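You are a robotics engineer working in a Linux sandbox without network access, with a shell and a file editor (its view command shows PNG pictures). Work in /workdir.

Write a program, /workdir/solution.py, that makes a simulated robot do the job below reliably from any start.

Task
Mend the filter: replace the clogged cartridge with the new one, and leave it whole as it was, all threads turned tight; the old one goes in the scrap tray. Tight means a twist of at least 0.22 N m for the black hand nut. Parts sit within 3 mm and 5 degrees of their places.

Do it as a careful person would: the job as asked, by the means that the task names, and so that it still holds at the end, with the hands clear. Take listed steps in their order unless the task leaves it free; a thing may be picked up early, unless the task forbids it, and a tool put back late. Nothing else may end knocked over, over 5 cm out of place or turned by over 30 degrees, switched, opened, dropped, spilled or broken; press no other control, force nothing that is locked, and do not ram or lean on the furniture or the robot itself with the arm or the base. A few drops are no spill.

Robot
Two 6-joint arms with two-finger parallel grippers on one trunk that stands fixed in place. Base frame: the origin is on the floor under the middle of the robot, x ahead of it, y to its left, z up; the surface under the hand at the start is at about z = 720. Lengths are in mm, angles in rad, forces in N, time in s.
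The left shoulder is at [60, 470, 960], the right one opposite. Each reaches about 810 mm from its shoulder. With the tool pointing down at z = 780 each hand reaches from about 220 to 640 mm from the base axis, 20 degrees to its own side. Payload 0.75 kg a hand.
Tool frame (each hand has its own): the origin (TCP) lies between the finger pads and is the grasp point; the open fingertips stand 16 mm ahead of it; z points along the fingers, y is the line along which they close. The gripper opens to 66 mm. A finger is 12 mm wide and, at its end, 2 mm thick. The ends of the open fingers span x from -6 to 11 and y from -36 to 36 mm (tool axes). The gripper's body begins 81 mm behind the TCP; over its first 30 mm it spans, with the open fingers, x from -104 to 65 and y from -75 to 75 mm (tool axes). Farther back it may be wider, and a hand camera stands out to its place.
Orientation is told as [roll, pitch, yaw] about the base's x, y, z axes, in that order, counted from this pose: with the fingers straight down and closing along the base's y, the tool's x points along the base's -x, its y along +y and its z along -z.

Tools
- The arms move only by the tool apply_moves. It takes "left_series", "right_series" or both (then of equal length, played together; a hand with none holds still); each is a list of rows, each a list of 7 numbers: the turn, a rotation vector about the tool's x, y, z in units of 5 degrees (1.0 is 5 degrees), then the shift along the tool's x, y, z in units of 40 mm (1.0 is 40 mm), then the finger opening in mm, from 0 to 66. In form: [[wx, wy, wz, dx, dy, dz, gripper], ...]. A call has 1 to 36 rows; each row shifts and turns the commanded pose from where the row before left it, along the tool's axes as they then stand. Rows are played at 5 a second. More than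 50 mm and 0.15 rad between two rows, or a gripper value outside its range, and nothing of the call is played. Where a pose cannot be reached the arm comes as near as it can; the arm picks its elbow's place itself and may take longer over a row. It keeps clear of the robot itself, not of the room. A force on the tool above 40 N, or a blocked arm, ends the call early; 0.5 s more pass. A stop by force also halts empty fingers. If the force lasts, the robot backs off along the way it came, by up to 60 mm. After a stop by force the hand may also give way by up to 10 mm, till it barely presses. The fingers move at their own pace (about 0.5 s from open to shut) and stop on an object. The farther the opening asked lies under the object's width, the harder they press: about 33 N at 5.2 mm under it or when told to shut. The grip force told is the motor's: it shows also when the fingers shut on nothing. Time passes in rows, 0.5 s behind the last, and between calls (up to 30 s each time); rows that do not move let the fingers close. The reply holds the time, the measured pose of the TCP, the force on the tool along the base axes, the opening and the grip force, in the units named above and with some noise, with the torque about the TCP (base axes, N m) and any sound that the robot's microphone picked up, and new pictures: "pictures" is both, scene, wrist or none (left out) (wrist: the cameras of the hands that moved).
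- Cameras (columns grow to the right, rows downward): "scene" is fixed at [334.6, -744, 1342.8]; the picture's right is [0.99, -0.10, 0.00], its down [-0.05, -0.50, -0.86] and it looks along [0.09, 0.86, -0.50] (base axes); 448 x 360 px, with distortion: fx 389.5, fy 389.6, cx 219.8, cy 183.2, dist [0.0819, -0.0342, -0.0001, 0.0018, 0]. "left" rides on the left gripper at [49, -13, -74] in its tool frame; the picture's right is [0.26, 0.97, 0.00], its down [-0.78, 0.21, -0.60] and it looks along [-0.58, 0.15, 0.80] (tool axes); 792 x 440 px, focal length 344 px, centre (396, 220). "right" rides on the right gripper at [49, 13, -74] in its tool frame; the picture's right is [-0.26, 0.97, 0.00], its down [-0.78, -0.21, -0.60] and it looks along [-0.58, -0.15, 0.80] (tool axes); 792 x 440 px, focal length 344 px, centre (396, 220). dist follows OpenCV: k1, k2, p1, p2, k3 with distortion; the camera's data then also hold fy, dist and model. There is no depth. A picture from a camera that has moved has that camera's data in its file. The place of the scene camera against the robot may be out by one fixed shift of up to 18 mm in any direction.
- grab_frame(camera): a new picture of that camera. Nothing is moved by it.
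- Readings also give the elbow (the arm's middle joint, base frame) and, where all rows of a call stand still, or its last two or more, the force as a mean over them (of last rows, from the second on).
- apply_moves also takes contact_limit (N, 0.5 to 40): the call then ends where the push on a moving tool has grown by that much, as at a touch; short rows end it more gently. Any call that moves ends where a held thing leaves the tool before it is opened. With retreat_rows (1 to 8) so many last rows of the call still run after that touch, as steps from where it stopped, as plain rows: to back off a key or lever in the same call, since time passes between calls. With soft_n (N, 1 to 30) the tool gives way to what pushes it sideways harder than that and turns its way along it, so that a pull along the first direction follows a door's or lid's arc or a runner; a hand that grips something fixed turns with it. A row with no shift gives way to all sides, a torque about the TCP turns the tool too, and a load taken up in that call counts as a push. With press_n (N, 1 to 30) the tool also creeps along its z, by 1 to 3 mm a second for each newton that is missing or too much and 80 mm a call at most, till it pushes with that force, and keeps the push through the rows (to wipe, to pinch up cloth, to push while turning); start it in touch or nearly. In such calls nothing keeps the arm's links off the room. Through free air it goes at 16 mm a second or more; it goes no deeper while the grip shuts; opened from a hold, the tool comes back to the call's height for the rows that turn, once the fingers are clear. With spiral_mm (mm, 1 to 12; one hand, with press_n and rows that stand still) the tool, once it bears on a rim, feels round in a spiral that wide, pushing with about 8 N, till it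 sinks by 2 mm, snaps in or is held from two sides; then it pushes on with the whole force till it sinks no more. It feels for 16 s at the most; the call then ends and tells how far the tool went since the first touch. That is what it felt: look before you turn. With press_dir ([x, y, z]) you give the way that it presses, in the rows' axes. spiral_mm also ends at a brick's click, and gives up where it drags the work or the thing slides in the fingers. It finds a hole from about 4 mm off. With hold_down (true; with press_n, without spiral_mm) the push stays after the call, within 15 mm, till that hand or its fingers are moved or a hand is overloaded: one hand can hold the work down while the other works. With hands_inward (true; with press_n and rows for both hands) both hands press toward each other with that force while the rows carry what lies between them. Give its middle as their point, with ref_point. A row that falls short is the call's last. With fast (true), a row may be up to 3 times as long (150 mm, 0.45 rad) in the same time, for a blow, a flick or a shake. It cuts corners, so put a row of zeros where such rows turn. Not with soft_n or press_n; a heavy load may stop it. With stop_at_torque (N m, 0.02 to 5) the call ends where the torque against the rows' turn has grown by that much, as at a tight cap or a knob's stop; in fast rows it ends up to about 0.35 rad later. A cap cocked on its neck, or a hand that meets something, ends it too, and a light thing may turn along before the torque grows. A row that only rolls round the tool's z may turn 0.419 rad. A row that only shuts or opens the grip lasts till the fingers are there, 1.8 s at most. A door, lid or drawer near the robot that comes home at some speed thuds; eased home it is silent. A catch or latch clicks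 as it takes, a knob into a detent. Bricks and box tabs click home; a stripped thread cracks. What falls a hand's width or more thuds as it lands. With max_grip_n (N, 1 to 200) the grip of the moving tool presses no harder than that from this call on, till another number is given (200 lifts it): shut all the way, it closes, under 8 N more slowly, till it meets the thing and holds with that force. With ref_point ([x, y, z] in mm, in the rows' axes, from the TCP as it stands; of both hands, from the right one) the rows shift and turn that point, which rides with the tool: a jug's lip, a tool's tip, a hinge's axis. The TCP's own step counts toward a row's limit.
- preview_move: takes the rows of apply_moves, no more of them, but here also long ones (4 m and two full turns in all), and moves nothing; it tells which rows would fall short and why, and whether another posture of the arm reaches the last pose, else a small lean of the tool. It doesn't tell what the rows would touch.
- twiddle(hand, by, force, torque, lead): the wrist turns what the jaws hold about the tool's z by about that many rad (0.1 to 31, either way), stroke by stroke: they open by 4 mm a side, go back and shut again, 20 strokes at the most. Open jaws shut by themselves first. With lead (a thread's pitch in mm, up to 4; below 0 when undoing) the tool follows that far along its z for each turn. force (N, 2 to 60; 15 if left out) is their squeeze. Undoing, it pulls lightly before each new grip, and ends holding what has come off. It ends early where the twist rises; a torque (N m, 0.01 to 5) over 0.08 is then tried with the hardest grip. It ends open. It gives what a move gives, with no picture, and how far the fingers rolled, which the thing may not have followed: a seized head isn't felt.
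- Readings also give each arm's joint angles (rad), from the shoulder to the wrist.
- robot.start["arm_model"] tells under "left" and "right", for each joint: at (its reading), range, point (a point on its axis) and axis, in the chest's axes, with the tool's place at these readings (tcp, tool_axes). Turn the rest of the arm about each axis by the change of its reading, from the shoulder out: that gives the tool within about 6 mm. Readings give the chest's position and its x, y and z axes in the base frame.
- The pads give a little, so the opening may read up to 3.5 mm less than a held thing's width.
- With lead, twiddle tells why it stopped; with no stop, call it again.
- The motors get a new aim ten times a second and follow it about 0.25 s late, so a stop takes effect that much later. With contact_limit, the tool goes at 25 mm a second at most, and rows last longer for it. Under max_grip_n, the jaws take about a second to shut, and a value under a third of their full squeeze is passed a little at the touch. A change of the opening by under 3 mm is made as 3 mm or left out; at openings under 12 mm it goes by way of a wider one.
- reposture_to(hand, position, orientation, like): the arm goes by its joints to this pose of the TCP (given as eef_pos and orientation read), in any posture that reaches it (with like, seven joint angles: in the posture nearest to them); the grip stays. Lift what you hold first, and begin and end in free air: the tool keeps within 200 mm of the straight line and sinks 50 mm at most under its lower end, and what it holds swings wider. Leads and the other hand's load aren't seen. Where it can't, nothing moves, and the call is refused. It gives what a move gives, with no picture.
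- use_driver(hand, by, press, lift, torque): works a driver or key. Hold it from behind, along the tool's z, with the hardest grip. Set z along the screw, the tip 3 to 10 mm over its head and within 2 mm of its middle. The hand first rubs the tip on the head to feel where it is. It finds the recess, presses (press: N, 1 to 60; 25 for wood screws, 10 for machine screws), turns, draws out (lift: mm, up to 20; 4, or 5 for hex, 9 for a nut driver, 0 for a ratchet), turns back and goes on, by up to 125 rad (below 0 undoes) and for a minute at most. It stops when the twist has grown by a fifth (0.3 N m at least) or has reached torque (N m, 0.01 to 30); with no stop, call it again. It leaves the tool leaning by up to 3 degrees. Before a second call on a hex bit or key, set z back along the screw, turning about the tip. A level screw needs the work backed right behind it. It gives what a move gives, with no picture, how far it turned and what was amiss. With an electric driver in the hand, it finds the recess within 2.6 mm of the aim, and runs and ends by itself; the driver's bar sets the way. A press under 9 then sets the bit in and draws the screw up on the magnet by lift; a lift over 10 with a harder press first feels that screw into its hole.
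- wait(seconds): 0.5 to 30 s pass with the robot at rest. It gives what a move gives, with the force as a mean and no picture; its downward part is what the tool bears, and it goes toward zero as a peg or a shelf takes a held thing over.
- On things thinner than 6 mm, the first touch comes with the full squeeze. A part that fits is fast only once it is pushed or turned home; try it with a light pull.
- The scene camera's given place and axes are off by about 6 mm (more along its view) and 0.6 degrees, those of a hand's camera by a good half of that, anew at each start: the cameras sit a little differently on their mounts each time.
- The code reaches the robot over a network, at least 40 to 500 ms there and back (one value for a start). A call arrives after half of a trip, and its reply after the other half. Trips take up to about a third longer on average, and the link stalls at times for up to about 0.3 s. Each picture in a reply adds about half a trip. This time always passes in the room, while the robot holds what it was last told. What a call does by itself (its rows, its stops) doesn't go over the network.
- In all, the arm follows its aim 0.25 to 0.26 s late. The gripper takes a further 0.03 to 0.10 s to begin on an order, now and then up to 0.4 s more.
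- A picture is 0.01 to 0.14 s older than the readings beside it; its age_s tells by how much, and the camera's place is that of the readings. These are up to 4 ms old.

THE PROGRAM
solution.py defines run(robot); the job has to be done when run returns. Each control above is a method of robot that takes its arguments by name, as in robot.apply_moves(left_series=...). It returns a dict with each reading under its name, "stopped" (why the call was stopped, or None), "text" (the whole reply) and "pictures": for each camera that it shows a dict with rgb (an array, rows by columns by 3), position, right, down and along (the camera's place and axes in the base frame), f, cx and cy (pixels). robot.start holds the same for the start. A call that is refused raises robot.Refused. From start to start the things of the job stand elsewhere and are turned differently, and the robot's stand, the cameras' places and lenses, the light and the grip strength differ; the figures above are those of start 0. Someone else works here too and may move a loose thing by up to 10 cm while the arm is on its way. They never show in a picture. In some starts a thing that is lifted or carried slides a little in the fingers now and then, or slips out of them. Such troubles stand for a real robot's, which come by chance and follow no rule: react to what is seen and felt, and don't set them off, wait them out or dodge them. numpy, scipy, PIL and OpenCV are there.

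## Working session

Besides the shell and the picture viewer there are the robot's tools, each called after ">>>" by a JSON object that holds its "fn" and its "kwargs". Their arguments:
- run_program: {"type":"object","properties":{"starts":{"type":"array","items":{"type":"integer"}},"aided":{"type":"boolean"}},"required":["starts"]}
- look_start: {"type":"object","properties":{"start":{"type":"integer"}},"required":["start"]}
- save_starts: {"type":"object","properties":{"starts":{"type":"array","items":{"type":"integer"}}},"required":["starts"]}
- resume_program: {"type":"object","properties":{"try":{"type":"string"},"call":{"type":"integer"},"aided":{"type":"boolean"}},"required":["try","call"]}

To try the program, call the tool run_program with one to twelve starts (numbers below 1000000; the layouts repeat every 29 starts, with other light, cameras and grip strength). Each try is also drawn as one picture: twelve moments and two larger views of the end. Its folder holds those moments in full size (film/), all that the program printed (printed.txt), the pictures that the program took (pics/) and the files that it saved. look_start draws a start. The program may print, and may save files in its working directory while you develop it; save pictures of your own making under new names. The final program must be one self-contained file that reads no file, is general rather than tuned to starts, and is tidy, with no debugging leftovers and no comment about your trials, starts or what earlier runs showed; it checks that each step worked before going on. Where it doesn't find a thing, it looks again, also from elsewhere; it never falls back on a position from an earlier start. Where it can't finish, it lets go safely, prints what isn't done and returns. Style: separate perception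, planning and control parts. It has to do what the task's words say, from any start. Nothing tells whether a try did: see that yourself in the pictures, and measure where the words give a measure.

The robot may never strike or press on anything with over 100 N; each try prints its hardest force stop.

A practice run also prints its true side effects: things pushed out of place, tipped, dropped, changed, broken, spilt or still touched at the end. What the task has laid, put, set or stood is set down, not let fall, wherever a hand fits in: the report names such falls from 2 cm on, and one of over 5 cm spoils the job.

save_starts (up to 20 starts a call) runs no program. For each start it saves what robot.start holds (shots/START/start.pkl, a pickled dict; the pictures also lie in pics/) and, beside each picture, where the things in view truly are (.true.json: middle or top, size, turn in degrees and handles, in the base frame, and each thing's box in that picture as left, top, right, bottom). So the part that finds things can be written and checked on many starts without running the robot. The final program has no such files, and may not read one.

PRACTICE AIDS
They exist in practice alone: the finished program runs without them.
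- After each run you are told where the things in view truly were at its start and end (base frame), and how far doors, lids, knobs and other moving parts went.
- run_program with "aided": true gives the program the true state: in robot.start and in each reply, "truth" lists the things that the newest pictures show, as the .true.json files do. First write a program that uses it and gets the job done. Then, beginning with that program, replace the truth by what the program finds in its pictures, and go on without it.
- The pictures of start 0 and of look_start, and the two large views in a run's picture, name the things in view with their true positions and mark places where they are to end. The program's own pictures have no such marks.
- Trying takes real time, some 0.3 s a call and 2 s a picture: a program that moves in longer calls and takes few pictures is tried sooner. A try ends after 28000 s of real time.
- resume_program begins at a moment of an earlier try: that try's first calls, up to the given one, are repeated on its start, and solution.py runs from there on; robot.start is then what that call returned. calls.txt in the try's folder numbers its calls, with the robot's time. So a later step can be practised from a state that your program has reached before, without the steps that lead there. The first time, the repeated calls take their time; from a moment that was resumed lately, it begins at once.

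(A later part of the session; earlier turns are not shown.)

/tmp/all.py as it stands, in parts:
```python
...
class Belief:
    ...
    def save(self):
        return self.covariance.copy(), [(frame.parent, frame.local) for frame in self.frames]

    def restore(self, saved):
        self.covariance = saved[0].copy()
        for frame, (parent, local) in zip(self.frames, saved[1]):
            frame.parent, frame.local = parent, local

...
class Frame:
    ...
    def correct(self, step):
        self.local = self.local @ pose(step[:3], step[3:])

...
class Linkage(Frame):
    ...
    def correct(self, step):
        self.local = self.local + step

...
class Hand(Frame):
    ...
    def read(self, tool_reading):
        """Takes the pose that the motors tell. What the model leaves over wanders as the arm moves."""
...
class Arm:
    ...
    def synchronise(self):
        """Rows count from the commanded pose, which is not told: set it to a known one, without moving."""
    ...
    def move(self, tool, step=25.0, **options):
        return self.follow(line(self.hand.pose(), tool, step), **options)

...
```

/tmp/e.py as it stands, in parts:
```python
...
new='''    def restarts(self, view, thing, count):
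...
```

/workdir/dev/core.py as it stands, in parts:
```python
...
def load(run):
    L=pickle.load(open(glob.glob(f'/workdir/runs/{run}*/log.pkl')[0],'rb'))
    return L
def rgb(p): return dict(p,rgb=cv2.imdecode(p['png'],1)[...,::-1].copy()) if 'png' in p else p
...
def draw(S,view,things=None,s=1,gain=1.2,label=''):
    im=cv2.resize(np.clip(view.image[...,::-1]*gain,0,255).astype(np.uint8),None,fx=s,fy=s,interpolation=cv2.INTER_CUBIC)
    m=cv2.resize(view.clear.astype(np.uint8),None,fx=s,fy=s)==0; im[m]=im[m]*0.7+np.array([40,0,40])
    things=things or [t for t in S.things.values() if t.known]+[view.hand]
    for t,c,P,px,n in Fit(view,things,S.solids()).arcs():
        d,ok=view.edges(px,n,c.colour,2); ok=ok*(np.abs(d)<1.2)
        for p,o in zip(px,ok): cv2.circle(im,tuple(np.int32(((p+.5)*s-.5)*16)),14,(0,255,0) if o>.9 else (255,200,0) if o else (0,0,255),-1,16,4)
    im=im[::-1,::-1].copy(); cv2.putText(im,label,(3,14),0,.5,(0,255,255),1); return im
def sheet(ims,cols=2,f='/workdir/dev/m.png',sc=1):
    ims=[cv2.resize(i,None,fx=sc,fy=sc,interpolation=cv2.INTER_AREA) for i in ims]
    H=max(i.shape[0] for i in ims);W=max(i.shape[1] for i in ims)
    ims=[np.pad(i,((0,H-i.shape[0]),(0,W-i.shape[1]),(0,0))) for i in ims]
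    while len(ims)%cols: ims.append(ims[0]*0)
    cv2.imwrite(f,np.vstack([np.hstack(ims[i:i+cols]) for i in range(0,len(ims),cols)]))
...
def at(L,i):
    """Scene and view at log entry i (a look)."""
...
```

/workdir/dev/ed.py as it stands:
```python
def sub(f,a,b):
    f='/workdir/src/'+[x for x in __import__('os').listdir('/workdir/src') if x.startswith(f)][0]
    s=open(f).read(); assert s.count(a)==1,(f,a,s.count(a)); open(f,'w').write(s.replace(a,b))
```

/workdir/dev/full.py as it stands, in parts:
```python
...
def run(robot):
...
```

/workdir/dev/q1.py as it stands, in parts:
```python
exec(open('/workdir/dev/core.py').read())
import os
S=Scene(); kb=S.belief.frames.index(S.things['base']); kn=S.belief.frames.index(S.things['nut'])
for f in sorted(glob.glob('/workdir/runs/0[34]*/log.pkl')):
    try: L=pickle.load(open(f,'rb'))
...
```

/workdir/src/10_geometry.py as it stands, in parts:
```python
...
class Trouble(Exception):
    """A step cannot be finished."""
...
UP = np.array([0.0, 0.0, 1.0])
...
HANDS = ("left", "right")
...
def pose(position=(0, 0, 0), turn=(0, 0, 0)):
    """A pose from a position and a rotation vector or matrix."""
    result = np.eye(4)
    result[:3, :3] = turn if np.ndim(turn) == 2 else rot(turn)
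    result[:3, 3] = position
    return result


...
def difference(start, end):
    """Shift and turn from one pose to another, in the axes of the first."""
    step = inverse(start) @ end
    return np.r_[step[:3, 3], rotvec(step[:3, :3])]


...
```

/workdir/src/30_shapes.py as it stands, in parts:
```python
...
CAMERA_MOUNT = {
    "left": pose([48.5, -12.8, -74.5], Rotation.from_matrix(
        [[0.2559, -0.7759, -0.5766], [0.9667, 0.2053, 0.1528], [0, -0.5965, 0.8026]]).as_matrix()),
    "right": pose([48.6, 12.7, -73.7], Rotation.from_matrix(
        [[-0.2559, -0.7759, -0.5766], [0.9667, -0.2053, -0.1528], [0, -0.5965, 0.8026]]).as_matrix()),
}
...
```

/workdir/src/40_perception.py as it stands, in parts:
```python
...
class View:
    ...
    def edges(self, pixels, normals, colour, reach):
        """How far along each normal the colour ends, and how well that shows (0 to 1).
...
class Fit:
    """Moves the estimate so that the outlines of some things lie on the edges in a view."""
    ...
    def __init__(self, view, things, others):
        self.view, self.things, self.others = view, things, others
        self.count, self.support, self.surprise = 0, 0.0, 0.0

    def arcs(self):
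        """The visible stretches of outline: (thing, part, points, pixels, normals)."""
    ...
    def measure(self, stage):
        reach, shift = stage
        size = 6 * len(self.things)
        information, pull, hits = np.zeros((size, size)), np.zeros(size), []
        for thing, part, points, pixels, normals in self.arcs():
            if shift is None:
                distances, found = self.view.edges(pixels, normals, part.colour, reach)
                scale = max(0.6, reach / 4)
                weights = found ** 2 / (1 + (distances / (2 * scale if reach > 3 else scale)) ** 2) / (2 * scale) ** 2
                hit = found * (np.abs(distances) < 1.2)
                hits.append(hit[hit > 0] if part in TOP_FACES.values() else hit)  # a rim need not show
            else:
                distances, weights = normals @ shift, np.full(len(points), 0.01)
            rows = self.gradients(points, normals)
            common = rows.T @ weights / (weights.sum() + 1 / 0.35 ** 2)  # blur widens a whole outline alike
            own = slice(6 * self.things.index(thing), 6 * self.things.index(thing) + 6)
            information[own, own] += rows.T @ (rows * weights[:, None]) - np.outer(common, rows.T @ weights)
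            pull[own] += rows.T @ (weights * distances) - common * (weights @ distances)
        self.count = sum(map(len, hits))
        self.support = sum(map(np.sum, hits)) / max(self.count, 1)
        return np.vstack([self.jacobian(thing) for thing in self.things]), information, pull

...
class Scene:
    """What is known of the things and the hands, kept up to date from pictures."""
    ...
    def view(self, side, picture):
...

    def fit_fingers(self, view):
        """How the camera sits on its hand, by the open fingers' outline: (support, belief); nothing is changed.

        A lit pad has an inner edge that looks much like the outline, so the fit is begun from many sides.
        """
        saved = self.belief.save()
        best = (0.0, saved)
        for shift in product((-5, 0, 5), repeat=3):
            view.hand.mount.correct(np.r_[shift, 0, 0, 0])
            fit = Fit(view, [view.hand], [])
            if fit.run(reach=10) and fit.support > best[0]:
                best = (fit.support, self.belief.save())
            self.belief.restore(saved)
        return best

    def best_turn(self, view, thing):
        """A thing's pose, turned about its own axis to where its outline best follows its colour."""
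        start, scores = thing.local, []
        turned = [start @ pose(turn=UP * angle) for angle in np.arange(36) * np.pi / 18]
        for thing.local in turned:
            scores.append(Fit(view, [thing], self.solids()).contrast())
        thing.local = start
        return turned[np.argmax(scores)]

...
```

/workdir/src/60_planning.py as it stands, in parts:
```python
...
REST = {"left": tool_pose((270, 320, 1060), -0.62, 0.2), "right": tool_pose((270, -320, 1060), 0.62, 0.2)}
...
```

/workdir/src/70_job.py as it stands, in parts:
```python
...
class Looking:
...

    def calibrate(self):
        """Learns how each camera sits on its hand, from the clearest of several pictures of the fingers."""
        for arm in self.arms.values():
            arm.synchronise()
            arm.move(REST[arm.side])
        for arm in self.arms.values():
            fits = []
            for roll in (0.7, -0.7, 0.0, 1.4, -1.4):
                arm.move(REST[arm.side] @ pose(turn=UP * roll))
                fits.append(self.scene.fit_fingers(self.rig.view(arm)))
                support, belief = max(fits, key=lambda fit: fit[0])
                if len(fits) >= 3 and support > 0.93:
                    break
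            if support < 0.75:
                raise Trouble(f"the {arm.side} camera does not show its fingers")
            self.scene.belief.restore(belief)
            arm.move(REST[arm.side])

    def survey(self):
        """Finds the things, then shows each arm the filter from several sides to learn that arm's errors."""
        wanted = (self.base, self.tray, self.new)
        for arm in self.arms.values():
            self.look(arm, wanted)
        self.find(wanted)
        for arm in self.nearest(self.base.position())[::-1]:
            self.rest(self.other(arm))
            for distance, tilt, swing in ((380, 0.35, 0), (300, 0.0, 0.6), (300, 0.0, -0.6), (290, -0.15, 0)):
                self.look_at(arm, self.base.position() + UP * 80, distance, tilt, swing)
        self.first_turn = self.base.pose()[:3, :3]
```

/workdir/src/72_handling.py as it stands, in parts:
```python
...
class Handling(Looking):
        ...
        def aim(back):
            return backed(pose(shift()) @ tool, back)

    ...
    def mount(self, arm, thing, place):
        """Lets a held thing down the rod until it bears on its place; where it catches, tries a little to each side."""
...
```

View /workdir/dev/m.png

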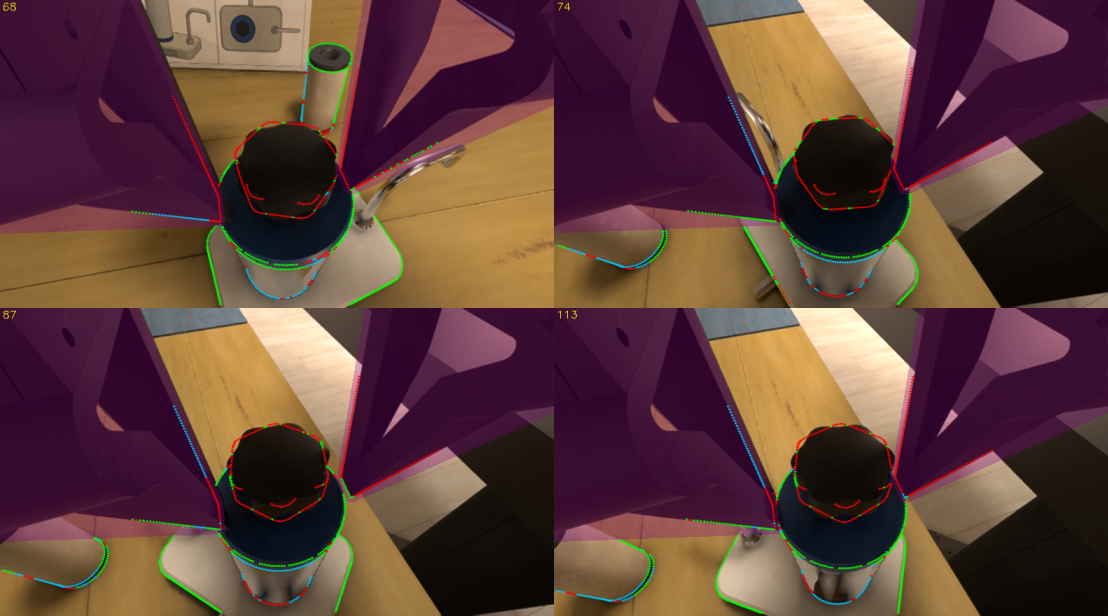

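```bash
cd /workdir && export OMP_NUM_THREADS=1 && cat > dev/q2.py <<'E'
exec(open('/workdir/dev/core.py').read())
L=load(sys.argv[1]); side=sys.argv[2]; ims=[]
S=Scene(); h=S.hands[side]; km=S.belief.frames.index(h.mount); kl=S.belief.frames.index(h.linkage)
for i,(nm,kw,d) in enumerate(L[:int(sys.argv[3])]):
    for n in d.get('notes',[]):
        if 'state' in n and kw.get('camera')==side:
            fr=n['state']['frames']; m=fr[km][1]; sd=np.sqrt(np.diag(n['state']['cov'])[h.mount.index])
            print(i,'mount',m[:3,3]-CAMERA_MOUNT[side][:3,3],np.degrees(difference(CAMERA_MOUNT[side],m)[3:]),'sd',sd[:3],'joints',np.degrees(fr[kl][1]))
for i in map(int,sys.argv[4:]):
    S,v=at(L,i); im=draw(S,v,[v.hand],s=2,gain=2.2,label=str(i)); ims.append(im[200:760,350:1250])
if ims: sheet(ims,sc=.65)
E
python3 dev/q2.py 041_start3006 right 130 24 51 59 113
```

```text
24 mount [-2.8  1.   2.4] [ 0.1  0.2 -0.2] sd [0.4 0.3 0.3] joints [ 0.1 -0.  -0.1 -1.5  0.6 -0.6]
26 mount [-2.8  1.   2.4] [ 0.1  0.2 -0.2] sd [0.4 0.3 0.3] joints [ 0.1 -0.  -0.3 -1.5  2.4 -0.9]
40 mount [-2.8  0.9  2.3] [ 0.1  0.3 -0.2] sd [0.4 0.3 0.3] joints [ 0.2 -0.2  0.6 -1.3  1.8 -0.5]
42 mount [-2.8  0.8  2.2] [ 0.2  0.4 -0.2] sd [0.4 0.3 0.3] joints [-0.1 -0.1  0.5 -1.3  1.5 -1.1]
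44 mount [-2.8  0.9  2.1] [ 0.2  0.3 -0.2] sd [0.3 0.3 0.3] joints [-0.1 -0.   0.5 -1.4  1.5 -1. ]
46 mount [-2.8  0.9  2.1] [ 0.2  0.3 -0.2] sd [0.3 0.3 0.3] joints [ 0.  -0.   0.6 -1.5  1.4 -0.9]
49 mount [-2.7  1.   2.1] [ 0.2  0.3 -0.2] sd [0.3 0.3 0.3] joints [ 0.1  0.1  0.3 -1.5  1.6 -0.7]
51 mount [-2.7  1.   2.1] [ 0.2  0.3 -0.2] sd [0.3 0.3 0.3] joints [ 0.2  0.2  0.3 -1.6  1.6 -0.7]
59 mount [-2.7  1.1  2.1] [ 0.2  0.3 -0.2] sd [0.3 0.2 0.3] joints [ 0.2  0.2  0.2 -1.6  1.6 -0.7]
68 mount [-2.6  1.5  2. ] [ 0.2  0.2 -0.2] sd [0.3 0.2 0.3] joints [ 0.2  0.3  0.2 -1.6  1.7 -0.8]
74 mount [-2.6  1.5  2. ] [ 0.2  0.2 -0.2] sd [0.3 0.2 0.3] joints [ 0.2  0.3  0.2 -1.6  1.7 -0.8]
80 mount [-2.6  1.6  2. ] [ 0.2  0.2 -0.2] sd [0.3 0.2 0.3] joints [ 0.2  0.2  0.2 -1.6  1.7 -0.8]
87 mount [-2.6  1.6  2. ] [ 0.2  0.2 -0.2] sd [0.3 0.2 0.3] joints [ 0.2  0.3  0.2 -1.6  1.7 -0.8]
97 mount [-2.6  1.6  2. ] [ 0.2  0.2 -0.2] sd [0.3 0.2 0.3] joints [ 0.2  0.3  0.2 -1.6  1.7 -0.8]
105 mount [-2.6  1.6  2. ] [ 0.2  0.2 -0.2] sd [0.3 0.2 0.3] joints [ 0.2  0.3  0.1 -1.6  1.7 -0.8]
113 mount [-2.6  1.6  2. ] [ 0.2  0.2 -0.2] sd [0.3 0.2 0.3] joints [ 0.2  0.3  0.1 -1.6  1.7 -0.8]
119 mount [-2.6  1.6  2. ] [ 0.2  0.2 -0.2] sd [0.3 0.2 0.3] joints [ 0.2  0.3  0.1 -1.6  1.7 -0.8]
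128 mount [-2.4  1.9  1.9] [ 0.2  0.2 -0.1] sd [0.2 0.2 0.3] joints [ 0.1  0.3 -0.2 -1.5  2.1 -0.9]
```

View /workdir/dev/m.png

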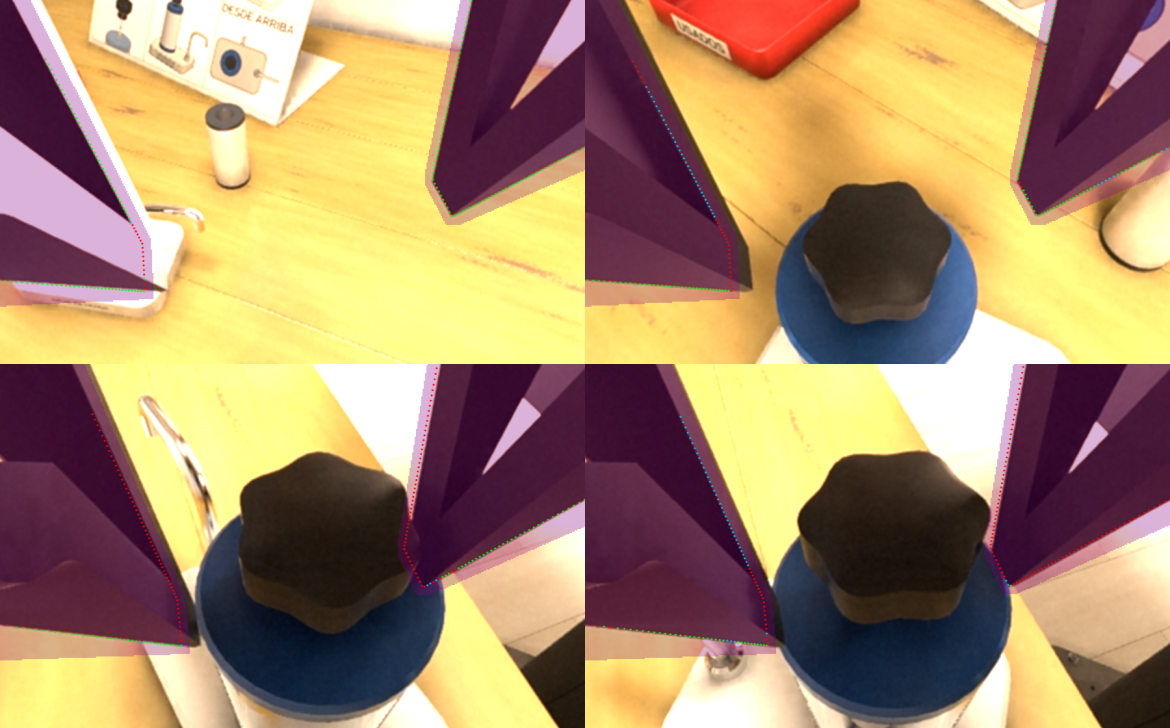

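```bash
cd /workdir && export OMP_NUM_THREADS=1 && cat > dev/q3.py <<'E'
exec(open('/workdir/dev/core.py').read())
L=load(sys.argv[1]); side=sys.argv[2]; ims=[]
for i,(nm,kw,d) in enumerate(L[:30]):
    if nm=='grab_frame' and kw['camera']==side and not d.get('notes'):
        S=Scene(); h=S.hands[side]; h.gap=float(L[i-1][2][side+'_finger_gap']); v=S.view(side,rgb(d['pictures'][side]))
        s,b=S.fit_fingers(v); S.belief.restore(b); m=h.mount.local
        print(i,'%.2f'%s,m[:3,3]-CAMERA_MOUNT[side][:3,3],np.degrees(difference(CAMERA_MOUNT[side],m)[3:]))
        v.aim(); v.clear[:]=True; ims.append(draw(S,v,[h],s=1,gain=1.2,label=str(i)))
sheet(ims,sc=.7)
E
python3 dev/q3.py 041_start3006 right
```

```text
13 0.85 [-1.1  4.6 -4. ] [ 0.1 -0.2  0.5]
15 0.74 [-2.8  1.   2.3] [ 0.1  0.2 -0.3]
17 0.92 [-2.8  1.   2.4] [ 0.1  0.3 -0.2]
19 0.88 [-0.9  4.6 -4.2] [ 0.1 -0.2  0.4]
21 0.00 [0. 0. 0.] [0. 0. 0.]
```

View /workdir/dev/m.png

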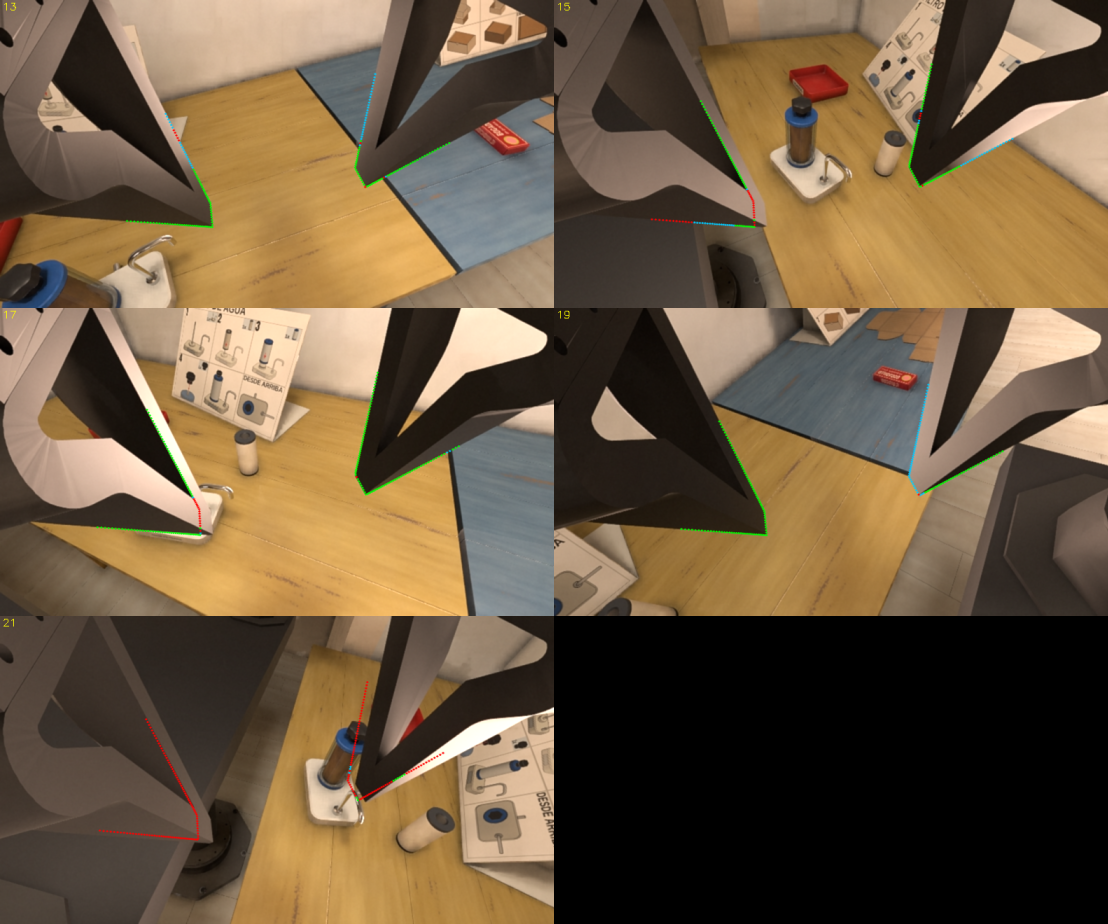

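```bash
cd /workdir && export OMP_NUM_THREADS=1 && cat > dev/q4.py <<'E'
exec(open('/workdir/dev/core.py').read())
def hits(v):
    r=[]
    for t,part,P,px,n in Fit(v,[v.hand],[]).arcs():
        d,f=v.edges(px,n,part.colour,2); r.append(f*(np.abs(d)<1.2))
    return np.concatenate(r)
seen=set()
for f in sorted(glob.glob('/workdir/runs/0[34]*/log.pkl'))[int(sys.argv[1])::2]:
    try: L=pickle.load(open(f,'rb'))
    except Exception: continue
    for side in HANDS:
        idx=[i for i,(nm,kw,d) in enumerate(L[:30]) if nm=='grab_frame' and kw['camera']==side and not d.get('notes')]
        if len(idx)<3: continue
        S=Scene(); h=S.hands[side]; h.gap=float(L[idx[0]-1][2][side+'_finger_gap']); V=[S.view(side,rgb(L[i][2]['pictures'][side])) for i in idx]
        saved=S.belief.save(); C=[]
        for v in V:
            for shift in product((-5,0,5),repeat=3):
                h.mount.correct(np.r_[shift,0,0,0]); fit=Fit(v,[h],[])
                if fit.run(reach=10):
                    H=np.array([hits(w) for w in V]); C.append((fit.support,H.max(0).mean(),(H>0).max(0).mean(),H.mean(),h.mount.local[:3,3]-CAMERA_MOUNT[side][:3,3]))
                S.belief.restore(saved)
        old=max(C,key=lambda c:c[0]); new=max(C,key=lambda c:c[1]+.3*c[3]); riv=[c for c in C if np.linalg.norm(c[4]-new[4])>2.5]
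        riv=max(riv,key=lambda c:c[1]+.3*c[3]) if riv else None
        fm=lambda c:'%.2f %.2f %.2f %.2f %s'%c if c else ''
        print(f.split('/')[3][:14],side[0],len(V),'DIFF' if np.linalg.norm(old[4]-new[4])>1.5 else '',fm(new),'| rival',fm(riv),flush=True)
E
(python3 dev/q4.py 0 > /tmp/q4a.txt &  python3 dev/q4.py 1 > /tmp/q4b.txt; wait); cat /tmp/q4a.txt /tmp/q4b.txt | sort | cut -c1-140
```

```text
031_start1016 l 3  0.91 1.00 1.00 0.90 [-6.2  0.4  5.9] | rival 0.69 0.77 0.80 0.66 [-5.1  1.2  2.8]
031_start1016 r 3  0.96 0.99 1.00 0.83 [-3.1  2.2  2.5] | rival 0.75 0.79 0.80 0.69 [-2.4  4.  -0.9]
031_start1018 l 3  0.93 1.00 1.00 0.92 [-1.1 -0.8 -5.4] | rival 0.69 0.74 0.74 0.67 [-1.9 -1.3 -2.9]
031_start1018 r 3  0.92 1.00 1.00 0.92 [ 1.4 -1.2 -1.8] | rival 0.81 0.84 0.88 0.74 [-1.1 -5.4  6.5]
031_start1019 l 3  0.99 1.00 1.00 0.92 [ 3.3  0.7 -2.5] | rival 0.66 0.71 0.71 0.67 [2.3 2.4 1.2]
031_start1019 r 3  0.92 1.00 1.00 0.92 [ 0.3  5.4 -1.3] | rival 0.85 0.86 0.87 0.78 [-1.3  1.8  5.1]
031_start1021 l 3  0.94 1.00 1.00 0.93 [-0.9 -1.7  3.7] | rival 0.64 0.76 0.77 0.67 [ 0.3 -0.9  0.1]
031_start1021 r 4  0.85 1.00 1.00 0.90 [-3.5 -2.4  3.8] | rival 0.64 0.77 0.79 0.66 [-1.9 -3.6 -0.5]
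031_start1022 l 3  0.93 1.00 1.00 0.94 [ 3.1  1.3 -2.8] | rival 0.73 0.74 0.75 0.67 [ 3.7  0.4 -5.2]
031_start1022 r 5  0.88 1.00 1.00 0.79 [-2.   1.9 -4.4] | rival 0.87 0.90 0.91 0.67 [-3.9 -1.9  2.8]
031_start1023 l 3  0.88 1.00 1.00 0.90 [-1.8  4.1  3.3] | rival 0.72 0.81 0.82 0.66 [-1.2  3.1  0.6]
031_start1023 r 3  0.74 0.98 1.00 0.86 [ 1.8 -1.   2.7] | rival 0.64 0.76 0.77 0.64 [ 2.6  0.3 -0.4]
031_start1024 l 3  0.94 1.00 1.00 0.92 [-3.9 -1.7  8. ] | rival 0.69 0.72 0.73 0.66 [-2.2 -0.5  3.2]
031_start1024 r 3  0.87 0.96 1.00 0.84 [-5.2  2.5  4.2] | rival 0.51 0.72 0.73 0.63 [-4.8  3.5  1.9]
031_start1025 l 5  0.69 1.00 1.00 0.85 [ 4.7  3.5 -3.2] | rival 0.68 0.81 0.87 0.65 [1.8 7.1 5.6]
031_start1025 r 4  0.95 1.00 1.00 0.82 [-2.5 -3.7  1. ] | rival 0.72 0.77 0.80 0.58 [-1.1 -4.9 -3.2]
032_start1022 l 3  0.96 1.00 1.00 0.94 [ 3.1  1.3 -2.9] | rival 0.73 0.76 0.76 0.68 [ 3.8  0.3 -5.4]
032_start1022 r 5  0.83 1.00 1.00 0.78 [-2.2  1.9 -4.5] | rival 0.80 0.90 0.91 0.65 [-4.1 -1.9  3.1]
032_start1025 l 5  0.68 1.00 1.00 0.84 [ 4.6  3.3 -3.2] | rival 0.68 0.81 0.87 0.65 [1.8 7.1 5.6]
032_start1025 r 4  0.96 0.99 1.00 0.83 [-2.5 -3.7  1. ] | rival 0.73 0.77 0.79 0.58 [-1.3 -4.7 -2.3]
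033_start10 l 5  0.92 1.00 1.00 0.85 [-0.2 -0.6  2.3] | rival 0.61 0.76 0.78 0.59 [ 2.   1.  -3.3]
033_start10 r 4  0.98 1.00 1.00 0.83 [ 4.1  4.  -4. ] | rival 0.84 0.87 0.88 0.76 [2.2 0.6 2.7]
033_start2 l 3  0.86 0.99 1.00 0.91 [-2.2  2.2  0.6] | rival 0.72 0.76 0.79 0.67 [-1.3  3.1 -2.2]
033_start2 r 3  0.75 1.00 1.00 0.88 [-4.1 -0.6 -2.6] | rival 0.53 0.77 0.78 0.63 [-3.  -1.4 -6.2]
033_start8 l 3  0.80 1.00 1.00 0.91 [ 1.6 -4.6  2. ] | rival 0.57 0.72 0.73 0.59 [ 2.5 -6.4 -2.3]
033_start8 r 5  0.62 1.00 1.00 0.75 [-0.3  0.7  5.8] | rival 0.50 0.75 0.78 0.57 [0.3 2.1 2.8]
034_start10 l 3  0.93 1.00 1.00 0.90 [-0.1 -0.5  2.3] | rival 0.65 0.72 0.72 0.63 [ 1.7  0.7 -2.3]
034_start10 r 4  0.99 1.00 1.00 0.83 [ 4.1  4.1 -3.9] | rival 0.83 0.87 0.88 0.76 [2.2 0.6 2.7]
035_start1026 l 3  0.96 1.00 1.00 0.91 [-0.8 -0.2  1.8] | rival 0.61 0.76 0.76 0.65 [-0.2 -1.6 -0.6]
035_start1026 r 3  0.98 1.00 1.00 0.87 [-1.3 -2.1 -0.3] | rival 0.74 0.75 0.78 0.66 [-0.3 -0.1 -4. ]
035_start1028 l 3  0.93 1.00 1.00 0.93 [ 2.5 -2.1 -0.6] | rival 0.70 0.71 0.71 0.66 [ 1.9 -0.8  2.1]
035_start1028 r 5  0.84 1.00 1.00 0.78 [ 4.4  2.3 -0.4] | rival 0.70 0.87 0.88 0.62 [ 2.5 -1.5  6.5]
035_start1029 l 3  0.92 1.00 1.00 0.92 [ 1.7  1.8 -5.9] | rival 0.67 0.73 0.73 0.65 [ 0.5  1.1 -2.7]
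035_start1029 r 5  0.76 1.00 1.00 0.71 [ 5.   1.5 -1.4] | rival 0.81 0.88 0.89 0.65 [ 3.  -2.1  5.6]
035_start1031 l 3  0.93 1.00 1.00 0.90 [-4.2  3.4  3.3] | rival 0.65 0.74 0.75 0.66 [-2.9  4.6 -0.8]
035_start1031 r 5  0.92 1.00 1.00 0.78 [-0.3  0.6  2. ] | rival 0.86 0.88 0.88 0.65 [-2.4 -3.4  9.7]
035_start1032 l 3  1.00 1.00 1.00 0.90 [-8.   1.6  4.2] | rival 0.58 0.74 0.76 0.63 [-6.5  2.8 -0.3]
035_start1032 r 5  0.91 1.00 1.00 0.82 [ 1.6  6.  -2.8] | rival 0.87 0.89 0.90 0.70 [-0.1  2.4  3.3]
035_start1033 l 3  0.95 1.00 1.00 0.93 [ 0.4 -0.6  0.1] | rival 0.70 0.77 0.80 0.66 [ 1.3 -2.1 -4.2]
035_start1033 r 5  0.89 1.00 1.00 0.77 [ 0.5 -0.9  3.7] | rival 0.78 0.86 0.87 0.66 [-1.8 -5.  11.5]
035_start1034 l 3  0.97 1.00 1.00 0.93 [-3.3 -1.5  0.9] | rival 0.64 0.77 0.79 0.69 [-2.3 -0.9 -1.7]
035_start1034 r 5  0.92 1.00 1.00 0.73 [ 0.5 -2.9 -5.3] | rival 0.84 0.88 0.88 0.62 [-2.1 -6.7  3.4]
035_start1035 l 5  0.88 1.00 1.00 0.86 [ 1.1 -2.2  5.1] | rival 0.61 0.76 0.77 0.60 [ 2.2 -1.4  2.1]
035_start1035 r 4  0.89 1.00 1.00 0.89 [ 6.4 -2.  -7. ] | rival 0.76 0.81 0.89 0.71 [ 4.  -5.6  0.8]
035_start1036 l 3  0.99 1.00 1.00 0.91 [-4.3 -1.1  4.4] | rival 0.72 0.76 0.76 0.67 [-3.3 -0.4  1.9]
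035_start1036 r 4  0.91 1.00 1.00 0.91 [2.4 1.  0.4] | rival 0.73 0.84 0.86 0.68 [ 0.4 -3.   7.6]
035_start1038 l 3  0.94 1.00 1.00 0.94 [ 6.1  0.4 -1.9] | rival 0.67 0.73 0.73 0.68 [ 5.  -0.4  0.8]
035_start1038 r 5  0.89 0.99 1.00 0.80 [-1.8 -1.8 -2.5] | rival 0.85 0.87 0.87 0.65 [-4.4 -5.6  6. ]
035_start1039 l 5  0.92 1.00 1.00 0.84 [ 1.9 -1.4 -0.7] | rival 0.61 0.70 0.70 0.61 [ 1.2 -0.4  1.9]
035_start1039 r 4  0.79 1.00 1.00 0.86 [-0.5  2.9  4.2] | rival 0.78 0.88 0.90 0.73 [-2.3 -1.1 10.9]
035_start1042 l 3  0.99 1.00 1.00 0.92 [ 0.4 -4.3  0.9] | rival 0.57 0.59 0.61 0.50 [ 4.5 -8.1 -8.3]
035_start1042 r 4  0.83 1.00 1.00 0.80 [-2.5 -1.1 -0.6] | rival 0.86 0.89 0.90 0.70 [-4.8 -5.2  7.4]
040_start2000 l 5  0.89 1.00 1.00 0.84 [ 3.4 -1.2 -8.4] | rival 0.68 0.79 0.87 0.62 [ 1.   2.5 -0.6]
040_start2000 r 3  0.88 0.98 1.00 0.82 [-3.4 -0.9 -2.1] | rival 0.87 0.88 0.88 0.74 [-5.7 -5.1  6.3]
040_start2001 l 3  0.91 1.00 1.00 0.93 [-0.1 -2.9 -4.3] | rival 0.72 0.73 0.73 0.66 [-1.2 -3.6 -0.6]
040_start2001 r 4  0.88 1.00 1.00 0.88 [ 2.5 -1.8 -7. ] | rival 0.81 0.87 0.87 0.72 [-0.  -5.8  1.7]
040_start2002 l 3  0.83 1.00 1.00 0.91 [-1.6  3.3 -2.7] | rival 0.73 0.75 0.76 0.65 [-0.9  2.3 -5.2]
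040_start2002 r 3  0.95 0.99 1.00 0.87 [-1.8  4.3 -3.6] | rival 0.79 0.83 0.91 0.77 [-3.6  0.8  3.1]
040_start2003 l 3  0.86 1.00 1.00 0.89 [ 0.8 -3.5 -3.6] | rival 0.58 0.70 0.71 0.64 [-0.3 -1.3  0.3]
040_start2003 r 5  0.88 1.00 1.00 0.76 [-2.3 -0.1 -4.3] | rival 0.74 0.90 0.91 0.66 [-4.6 -4.1  3.4]
040_start2004 l 3  0.98 1.00 1.00 0.93 [-0.4 -2.1 -4.3] | rival 0.75 0.80 0.87 0.70 [-2.4  1.6  3.2]
040_start2004 r 4  0.87 1.00 1.00 0.88 [ 1.5 -2.5 -3. ] | rival 0.84 0.88 0.89 0.75 [-1.  -6.5  5.9]
040_start2005 l 3  0.96 1.00 1.00 0.93 [ 1.8  1.4 -4.7] | rival 0.73 0.79 0.87 0.69 [-0.6  5.3  3.5]
040_start2005 r 5  0.93 1.00 1.00 0.78 [ 2.1  1.8 -1.8] | rival 0.78 0.87 0.89 0.64 [-0.1 -2.   5.5]
040_start2006 l 3  0.95 1.00 1.00 0.93 [ 2.4 -1.8 -0.9] | rival 0.77 0.76 0.77 0.56 [ 6.4 -5.2 -8.9]
040_start2006 r 3  0.75 1.00 1.00 0.87 [-1.   0.6 -7.6] | rival 0.75 0.82 0.90 0.76 [-3.  -3.1  0.4]
040_start2007 l 3  0.96 1.00 1.00 0.94 [ 1.6 -0.6 -9.7] | rival 0.63 0.79 0.87 0.68 [-0.6  2.9 -1.9]
040_start2007 r 3  0.98 1.00 1.00 0.93 [-1.5  0.4 -2.3] | rival 0.69 0.73 0.74 0.67 [-2.5  1.2  0.9]
040_start2008 l 3  0.96 1.00 1.00 0.90 [-5.6  3.2  1.2] | rival 0.69 0.75 0.77 0.65 [-4.4  4.3 -2.3]
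040_start2008 r 5 DIFF 0.86 1.00 1.00 0.75 [-1.  -2.5 -4.1] | rival 0.76 0.90 0.90 0.65 [-3.6 -6.7  4.4]
040_start2009 l 3  0.89 1.00 1.00 0.91 [-4.4  1.3  5.9] | rival 0.70 0.75 0.77 0.65 [-2.9  2.6  1.4]
040_start2009 r 5  0.91 1.00 1.00 0.78 [-0.  -0.4 -1.9] | rival 0.78 0.81 0.81 0.59 [-2.2 -4.   6. ]
040_start2010 l 3  0.97 1.00 1.00 0.92 [-1.8 -0.5 -2.4] | rival 0.66 0.72 0.73 0.65 [  0.7   1.3 -10. ]
040_start2010 r 4  0.87 1.00 1.00 0.81 [ 2.2  1.  -5.4] | rival 0.83 0.88 0.89 0.73 [ 0.1 -3.   1.9]
040_start2011 l 3  0.96 1.00 1.00 0.92 [-3.2 -0.6 -1.9] | rival 0.68 0.77 0.78 0.67 [-2.7 -1.6 -4.3]
040_start2011 r 4  0.96 1.00 1.00 0.84 [-2.2 -0.1 -0.9] | rival 0.79 0.87 0.88 0.72 [-4.5 -4.1  6.7]
041_start3001 l 3  0.85 1.00 1.00 0.90 [-3.8  2.3  2.8] | rival 0.66 0.75 0.77 0.64 [-1.9  3.8 -2.1]
041_start3001 r 5  0.80 1.00 1.00 0.79 [ 3.1  3.  -2.4] | rival 0.80 0.87 0.88 0.66 [ 1.3 -0.6  4.4]
041_start3002 l 3  0.95 1.00 1.00 0.92 [-1.7 -5.8  0.4] | rival 0.76 0.78 0.78 0.58 [ 0.9 -9.2 -5.5]
041_start3002 r 3  0.93 1.00 1.00 0.87 [ 2.2  2.2 -6.6] | rival 0.82 0.87 0.88 0.76 [ 0.1 -1.6  0.8]
041_start3003 l 5  0.91 1.00 1.00 0.85 [ 2.8  4.6 -1.9] | rival 0.66 0.71 0.71 0.60 [2.1 5.8 0.6]
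041_start3003 r 5 DIFF 0.81 1.00 1.00 0.79 [ 0.1  3.7 -1.3] | rival 0.89 0.90 0.90 0.70 [-1.7  0.1  5.4]
041_start3004 l 3  0.87 0.99 1.00 0.91 [-4.   1.2  5.8] | rival 0.67 0.75 0.76 0.65 [-2.   2.8  0.1]
041_start3004 r 5  0.89 1.00 1.00 0.76 [-3.4 -4.8  9.3] | rival 0.72 0.81 0.83 0.54 [-2.5 -5.7  7. ]
041_start3005 l 3  0.99 1.00 1.00 0.97 [ 5.7 -4.8  1. ] | rival 0.53 0.54 0.55 0.49 [ 1.8 -0.8  8.6]
041_start3005 r 5  0.84 1.00 1.00 0.72 [-1.9 -0.9  2.9] | rival 0.75 0.90 0.91 0.65 [-4.2 -4.9 10.7]
041_start3006 l 3  0.98 1.00 1.00 0.93 [-1.   0.8  0.1] | rival 0.64 0.73 0.76 0.63 [ 0.1 -1.4 -4.3]
041_start3006 r 5 DIFF 0.88 1.00 1.00 0.77 [-1.   4.6 -3.9] | rival 0.74 0.92 0.92 0.71 [-2.9  1.   2.3]
041_start3007 l 3  0.91 0.99 1.00 0.93 [-1.7 -0.3  1.3] | rival 0.67 0.74 0.76 0.68 [-0.5  0.7 -1.9]
041_start3007 r 3  0.75 1.00 1.00 0.89 [-1.  -0.2  4. ] | rival 0.69 0.75 0.77 0.63 [ 0.4 -1.1  0.3]
041_start3008 l 3  0.98 1.00 1.00 0.89 [-2.4  0.9  0.9] | rival 0.60 0.73 0.75 0.63 [-1.2  1.8 -3.6]
041_start3008 r 3  0.84 0.98 1.00 0.85 [-5.2 -1.3  2.1] | rival 0.73 0.79 0.80 0.68 [-4.5 -0.2 -1.1]
041_start3009 l 5  0.91 1.00 1.00 0.82 [ 4.5 -4.7 -2.6] | rival 0.64 0.79 0.80 0.58 [ 5.4 -4.1 -5.1]
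041_start3009 r 3  0.93 1.00 1.00 0.92 [ 0.1  1.9 -0.2] | rival 0.78 0.84 0.85 0.73 [-1.8 -1.9  6.9]
041_start3010 l 5  0.93 1.00 1.00 0.85 [-1.1  1.8  1.6] | rival 0.57 0.77 0.79 0.59 [ 0.2  2.7 -2. ]
041_start3010 r 3  0.88 1.00 1.00 0.89 [ 1.4  0.1 -2.7] | rival 0.88 0.90 0.91 0.81 [-0.7 -3.8  4.7]
```

```bash
cd /workdir && export OMP_NUM_THREADS=1 && cat dev/ed.py && cat > /tmp/e.py <<'E'
exec(open('/workdir/dev/ed.py').read())
sub('40','''        self.count, self.support, self.surprise = 0, 0.0, 0.0
''','''        self.hits, self.count, self.support, self.surprise = np.zeros(0), 0, 0.0, 0.0
''')
sub('40','''        information, pull, hits = np.zeros((size, size)), np.zeros(size), []
''','''        information, pull, hits = np.zeros((size, size)), np.zeros(size), [np.zeros(0)]
''')
sub('40','''        self.count = sum(map(len, hits))
        self.support = sum(map(np.sum, hits)) / max(self.count, 1)
''','''        self.hits = np.concatenate(hits)
        self.count, self.support = len(self.hits), self.hits.sum() / max(len(self.hits), 1)
''')
s=open('/workdir/src/40_perception.py').read()
a=s.index('    def fit_fingers'); b=s.index('    def best_turn')
sub('40',s[a:b],'''    def fit_fingers(self, views):
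        """Learns how a camera sits on its hand. Returns how much of the open fingers' outline showed in any view.

        A lit pad has an inner edge that looks much like the outline, so the fit is begun from many sides.
        """
        hand, saved = views[0].hand, self.belief.save()
        fits, best = [Fit(view, [hand], []) for view in views], (0.0, 0.0, saved)
        for fit, shift in product(fits, product((-5, 0, 5), repeat=3)):
            hand.mount.correct(np.r_[shift, 0, 0, 0])
            if fit.run(reach=10):
                for one in fits:
                    one.measure((2, None))
                hits = np.array([one.hits for one in fits])
                score = hits.max(0).mean() + 0.3 * hits.mean()
                if score > best[0]:
                    best = (score, hits.max(0).mean(), self.belief.save())
            self.belief.restore(saved)
        self.belief.restore(best[2])
        return best[1]

''')
s=open('/workdir/src/70_job.py').read()
a=s.index('    def calibrate'); b=s.index('    def survey')
sub('70',s[a:b],'''    def calibrate(self):
        """Learns how each camera sits on its hand, from pictures of the fingers in changing light."""
        for arm in self.arms.values():
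            arm.synchronise()
            arm.move(REST[arm.side])
        for arm in self.arms.values():
            views = []
            for roll in (1.4, 0.7, -0.7, -1.4, 0.0):
                arm.move(REST[arm.side] @ pose(turn=UP * roll))
                views.append(self.rig.view(arm))
            if self.scene.fit_fingers(views) < 0.8:
                raise Trouble(f"the {arm.side} camera does not show its fingers")

''')
E
python3 /tmp/e.py; cat > dev/q5.py <<'E'
exec(open('/workdir/dev/core.py').read())
for r in ('041_start3006','041_start3003','040_start2008','041_start3004'):
    L=load(r); side='right'
    idx=[i for i,(nm,kw,d) in enumerate(L[:30]) if nm=='grab_frame' and kw['camera']==side and not d.get('notes')]
    S=Scene(); h=S.hands[side]; h.gap=float(L[idx[0]-1][2][side+'_finger_gap']); V=[S.view(side,rgb(L[i][2]['pictures'][side])) for i in idx]
    t=time.time(); print(r,S.fit_fingers(V),h.mount.local[:3,3]-CAMERA_MOUNT[side][:3,3],time.time()-t)
E
python3 dev/q5.py; grep -A40 '^#26[0-9]' runs/041_start3009/trace.txt | cut -c1-200 | head -40; python3 dev/y9.py 041_start3009 seek=housing 271 278 294 299 | cut -c1-250
```

```text
def sub(f,a,b):
    f='/workdir/src/'+[x for x in __import__('os').listdir('/workdir/src') if x.startswith(f)][0]
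    s=open(f).read(); assert s.count(a)==1,(f,a,s.count(a)); open(f,'w').write(s.replace(a,b))
041_start3006 1.0 [-1.   4.6 -3.9] 8.828927755355835
041_start3003 1.0 [ 0.1  3.7 -1.3] 8.631258487701416
040_start2008 1.0 [-1.  -2.5 -4.1] 8.711962223052979
041_start3004 0.9964444444444444 [-3.4 -4.8  9.3] 8.408097743988037
#260 l base 133 0.60 0.3 | base NO 155 0.58 0.8 | base NO 155 0.58 0.8 | new 228 0.61 1.4 | new NO 228 0.64 0.2 | new NO 227 0.64 2.1 | new NO 227 0.65 4.2 | new NO 145 0.16 2.6 | new NO 122 0.04 1.8 
#261 r base 116 0.90 0.9 | hous 23 0.85 0.3 | new 58 0.69 0.2 | new NO 58 0.67 0.2 | tray 56 0.71 0.4   [new  [ 1.  -0.7 34.4] lean 0.0]
    < height_over 0.4290787782140342
#261 t443 > let_go left new cartridge
#265 l base 347 0.65 4.1 | base NO 352 0.73 2.1 | base NO 352 0.73 2.1 | tray 75 0.75 1.1
#265 t449 > take housing 
#265 t449 > approach left housing 
#269 l base 182 0.75 1.4 | hous 160 0.93 0.6 | nut 62 0.93 1.1 | tray 141 0.79 1.2
#271 l base 219 0.81 1.4 | hous NO 181 0.05 0.1 | hous NO 181 0.05 0.0 | hous NO 44 0.21 0.3 | hous NO 41 0.24 0.9 | hous NO 93 0.05 0.2 | hous NO 79 0.19 0.5 | tray 112 0.93 0.7
Trouble: the housing is not seen
#271 t459 > recover 
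#278 l base 162 0.72 0.4 | nut 37 0.92 0.4 | tray 109 0.75 0.4 | hous 24 0.50 0.7 | hous 27 0.33 0.9 | hous 25 0.32 0.7 | hous 26 0.50 1.0 | hous NO 24 0.17 0.3 | hous 26 0.31 1.3
#282 r base 196 0.78 1.1 | tray 98 0.87 0.5
#284 r base 108 0.85 0.5 | hous NO 82 0.06 0.4 | hous NO 73 0.14 0.5 | hous NO 79 0.14 0.8 | hous NO 78 0.08 0.9 | hous NO 80 0.03 0.4 | hous NO 70 0.07 0.6 | hous NO 60 0.18 0.8 | hous NO 52 0.04 0.1
#287 l base 212 0.80 1.0 | tray 185 0.68 1.2 | tray NO 185 0.65 0.7
#290 r base 44 0.87 0.3 | hous NO 66 0.05 0.9 | hous NO 65 0.12 0.4 | hous NO 67 0.13 1.1 | hous NO 66 0.07 1.1 | hous NO 73 0.19 1.3 | hous NO 67 0.12 0.7 | hous NO 70 0.14 0.9 | hous NO 78 0.08 0.9
#294 l base 181 0.75 0.4 | nut 44 0.98 0.5 | tray 97 0.80 0.7 | hous 45 0.37 0.9 | hous 39 0.31 0.8 | hous 41 0.31 1.3 | hous 44 0.34 1.2 | hous 54 0.44 1.0 | hous 54 0.47 1.0
#297 r hous NO 92 0.26 4.4 | hous NO 95 0.32 3.6 | hous NO 93 0.12 0.5 | hous NO 100 0.08 0.5 | hous NO 88 0.05 0.3 | hous NO 86 0.13 0.5 | hous NO 89 0.04 0.5 | hous NO 82 0.04 0.6 | hous NO 98 0.09 
#299 r hous NO 68 0.24 3.4 | hous NO 72 0.24 1.8 | hous NO 51 0.14 0.5 | hous NO 55 0.18 0.6 | hous NO 66 0.06 0.6 | hous NO 53 0.13 0.9 | hous NO 68 0.05 0.2 | hous NO 75 0.06 0.9 | hous NO 79 0.05 0
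The found [764, -568, 749] t90 true [269, 184, 779] t0 @299
#299 t538 > take housing 
#299 t538 > approach right housing 
#302 r hous NO 136 0.26 4.9 | hous NO 151 0.25 3.2 | hous NO 86 0.23 1.3 | hous NO 116 0.18 0.8 | hous NO 120 0.10 0.5 | hous NO 101 0.22 0.6 | hous NO 143 0.17 1.2 | hous NO 112 0.11 0.3 | hous NO 13
Trouble: the housing is not seen
#302 t551 > recover 
#309 r hous NO 66 0.20 0.2 | hous NO 55 0.27 1.0 | hous 62 0.35 1.0 | hous NO 54 0.24 1.4 | hous 62 0.35 0.7 | hous NO 54 0.24 0.7 | hous NO 60 0.23 0.3 | hous NO 78 0.09 0.2 | hous NO 62 0.04 1.1
#311 r base 195 0.81 0.8 | tray 99 0.90 0.5
#313 r base 108 0.84 0.2 | hous NO 71 0.14 0.8 | hous NO 70 0.13 0.9 | hous NO 69 0.07 1.1 | hous NO 73 0.08 0.9 | hous NO 72 0.06 1.3 | hous NO 85 0.15 0.8 | hous NO 62 0.14 0.5 | hous NO 63 0.03 0.2
#316 l base 215 0.80 0.9 | tray 182 0.71 1.2
#319 r base 45 0.88 0.3 | hous NO 71 0.13 0.3 | hous NO 82 0.10 0.6 | hous NO 71 0.13 0.5 | hous NO 79 0.10 0.3 | hous NO 76 0.04 1.0 | hous NO 79 0.14 1.0 | hous NO 77 0.18 0.6 | hous NO 79 0.11 0.9
#322 l base 181 0.72 0.3 | nut 43 1.00 0.5 | tray 97 0.78 0.6 | hous 46 0.41 0.9 | hous NO 39 0.26 0.9 | hous 41 0.32 1.0 | hous 46 0.47 1.4 | hous 55 0.40 1.0 | hous 53 0.49 0.9
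#326 r hous NO 90 0.25 4.1 | hous NO 94 0.33 3.7 | hous NO 98 0.14 0.6 | hous NO 99 0.09 0.6 | hous NO 86 0.05 0.4 | hous NO 92 0.09 0.5 | hous NO 97 0.12 0.6 | hous NO 88 0.05 0.3 | hous NO 91 0.03 0
#328 r hous NO 66 0.18 2.9 | hous NO 68 0.19 2.3 | hous NO 55 0.10 0.3 | hous NO 52 0.13 0.7 | hous NO 48 0.02 0.4 | hous NO 48 0.10 0.9 | hous NO 50 0.13 1.1 | hous NO 73 0.06 0.6 | hous NO 63 0.10 0
The found [759, -566, 750] t89 true [269, 184, 779] t0 @328
#328 t632 > take housing 
#328 t632 > approach right housing 
#331 r hous NO 134 0.15 4.6 | hous NO 148 0.17 2.7 | hous NO 118 0.12 0.4 | hous NO 132 0.20 0.4 | hous NO 117 0.17 0.5 | hous NO 83 0.24 1.4 | hous NO 60 0.25 1.8 | hous NO 148 0.20 1.4 | hous NO 123
Trouble: the housing is not seen
#331 t647 > recover 
#338 r hous NO 54 0.17 0.4 | hous NO 67 0.21 0.2 | hous 60 0.32 1.0 | hous NO 53 0.25 1.3 | hous 60 0.33 0.7 | hous 56 0.32 0.9 | hous NO 62 0.26 0.3 | hous NO 60 0.17 1.0 | hous NO 59 0.05 0.5
found False [320.8 228.8 779. ] lean 0 head 114
271 62 tray 112 0.93 0.7 | hous 76 0.44 0.8 | hous 88 0.43 3.6 | hous 77 0.43 0.8 | hous 73 0.39 0.9 | hous 61 0.39 1.5 | hous 136 0.39 2.1 | hous 69 0.38 1.5 7.4s
found True [ 758.1 -568.1  748.7] lean 91 head -2
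278 95 nut 37 0.92 0.4 | hous 97 0.84 1.0 | tray 109 0.75 0.4 | hous NO 14 0.64 0.8 | hous 28 0.64 0.9 | hous 28 0.57 1.6 | hous 22 0.55 1.3 | hous 26 0.54 0.5 10.1s
found True [271.4 182.  779. ] lean 0 head 0
294 7 hous 104 0.88 0.2 | hous 104 0.88 0.7 | hous 106 0.88 0.8 | hous NO 67 0.25 0.3 0.7s
found False [ 764.  -568.2  779. ] lean 0 head 1
299 89 hous NO 69 0.22 0.9 | hous NO 49 0.22 0.7 | hous NO 76 0.20 1.3 | hous NO 69 0.19 0.3 | hous NO 55 0.19 0.5 | hous NO 62 0.18 1.9 | hous NO 51 0.18 0.5 | hous NO 76 0.17 0.7 10.4s
```

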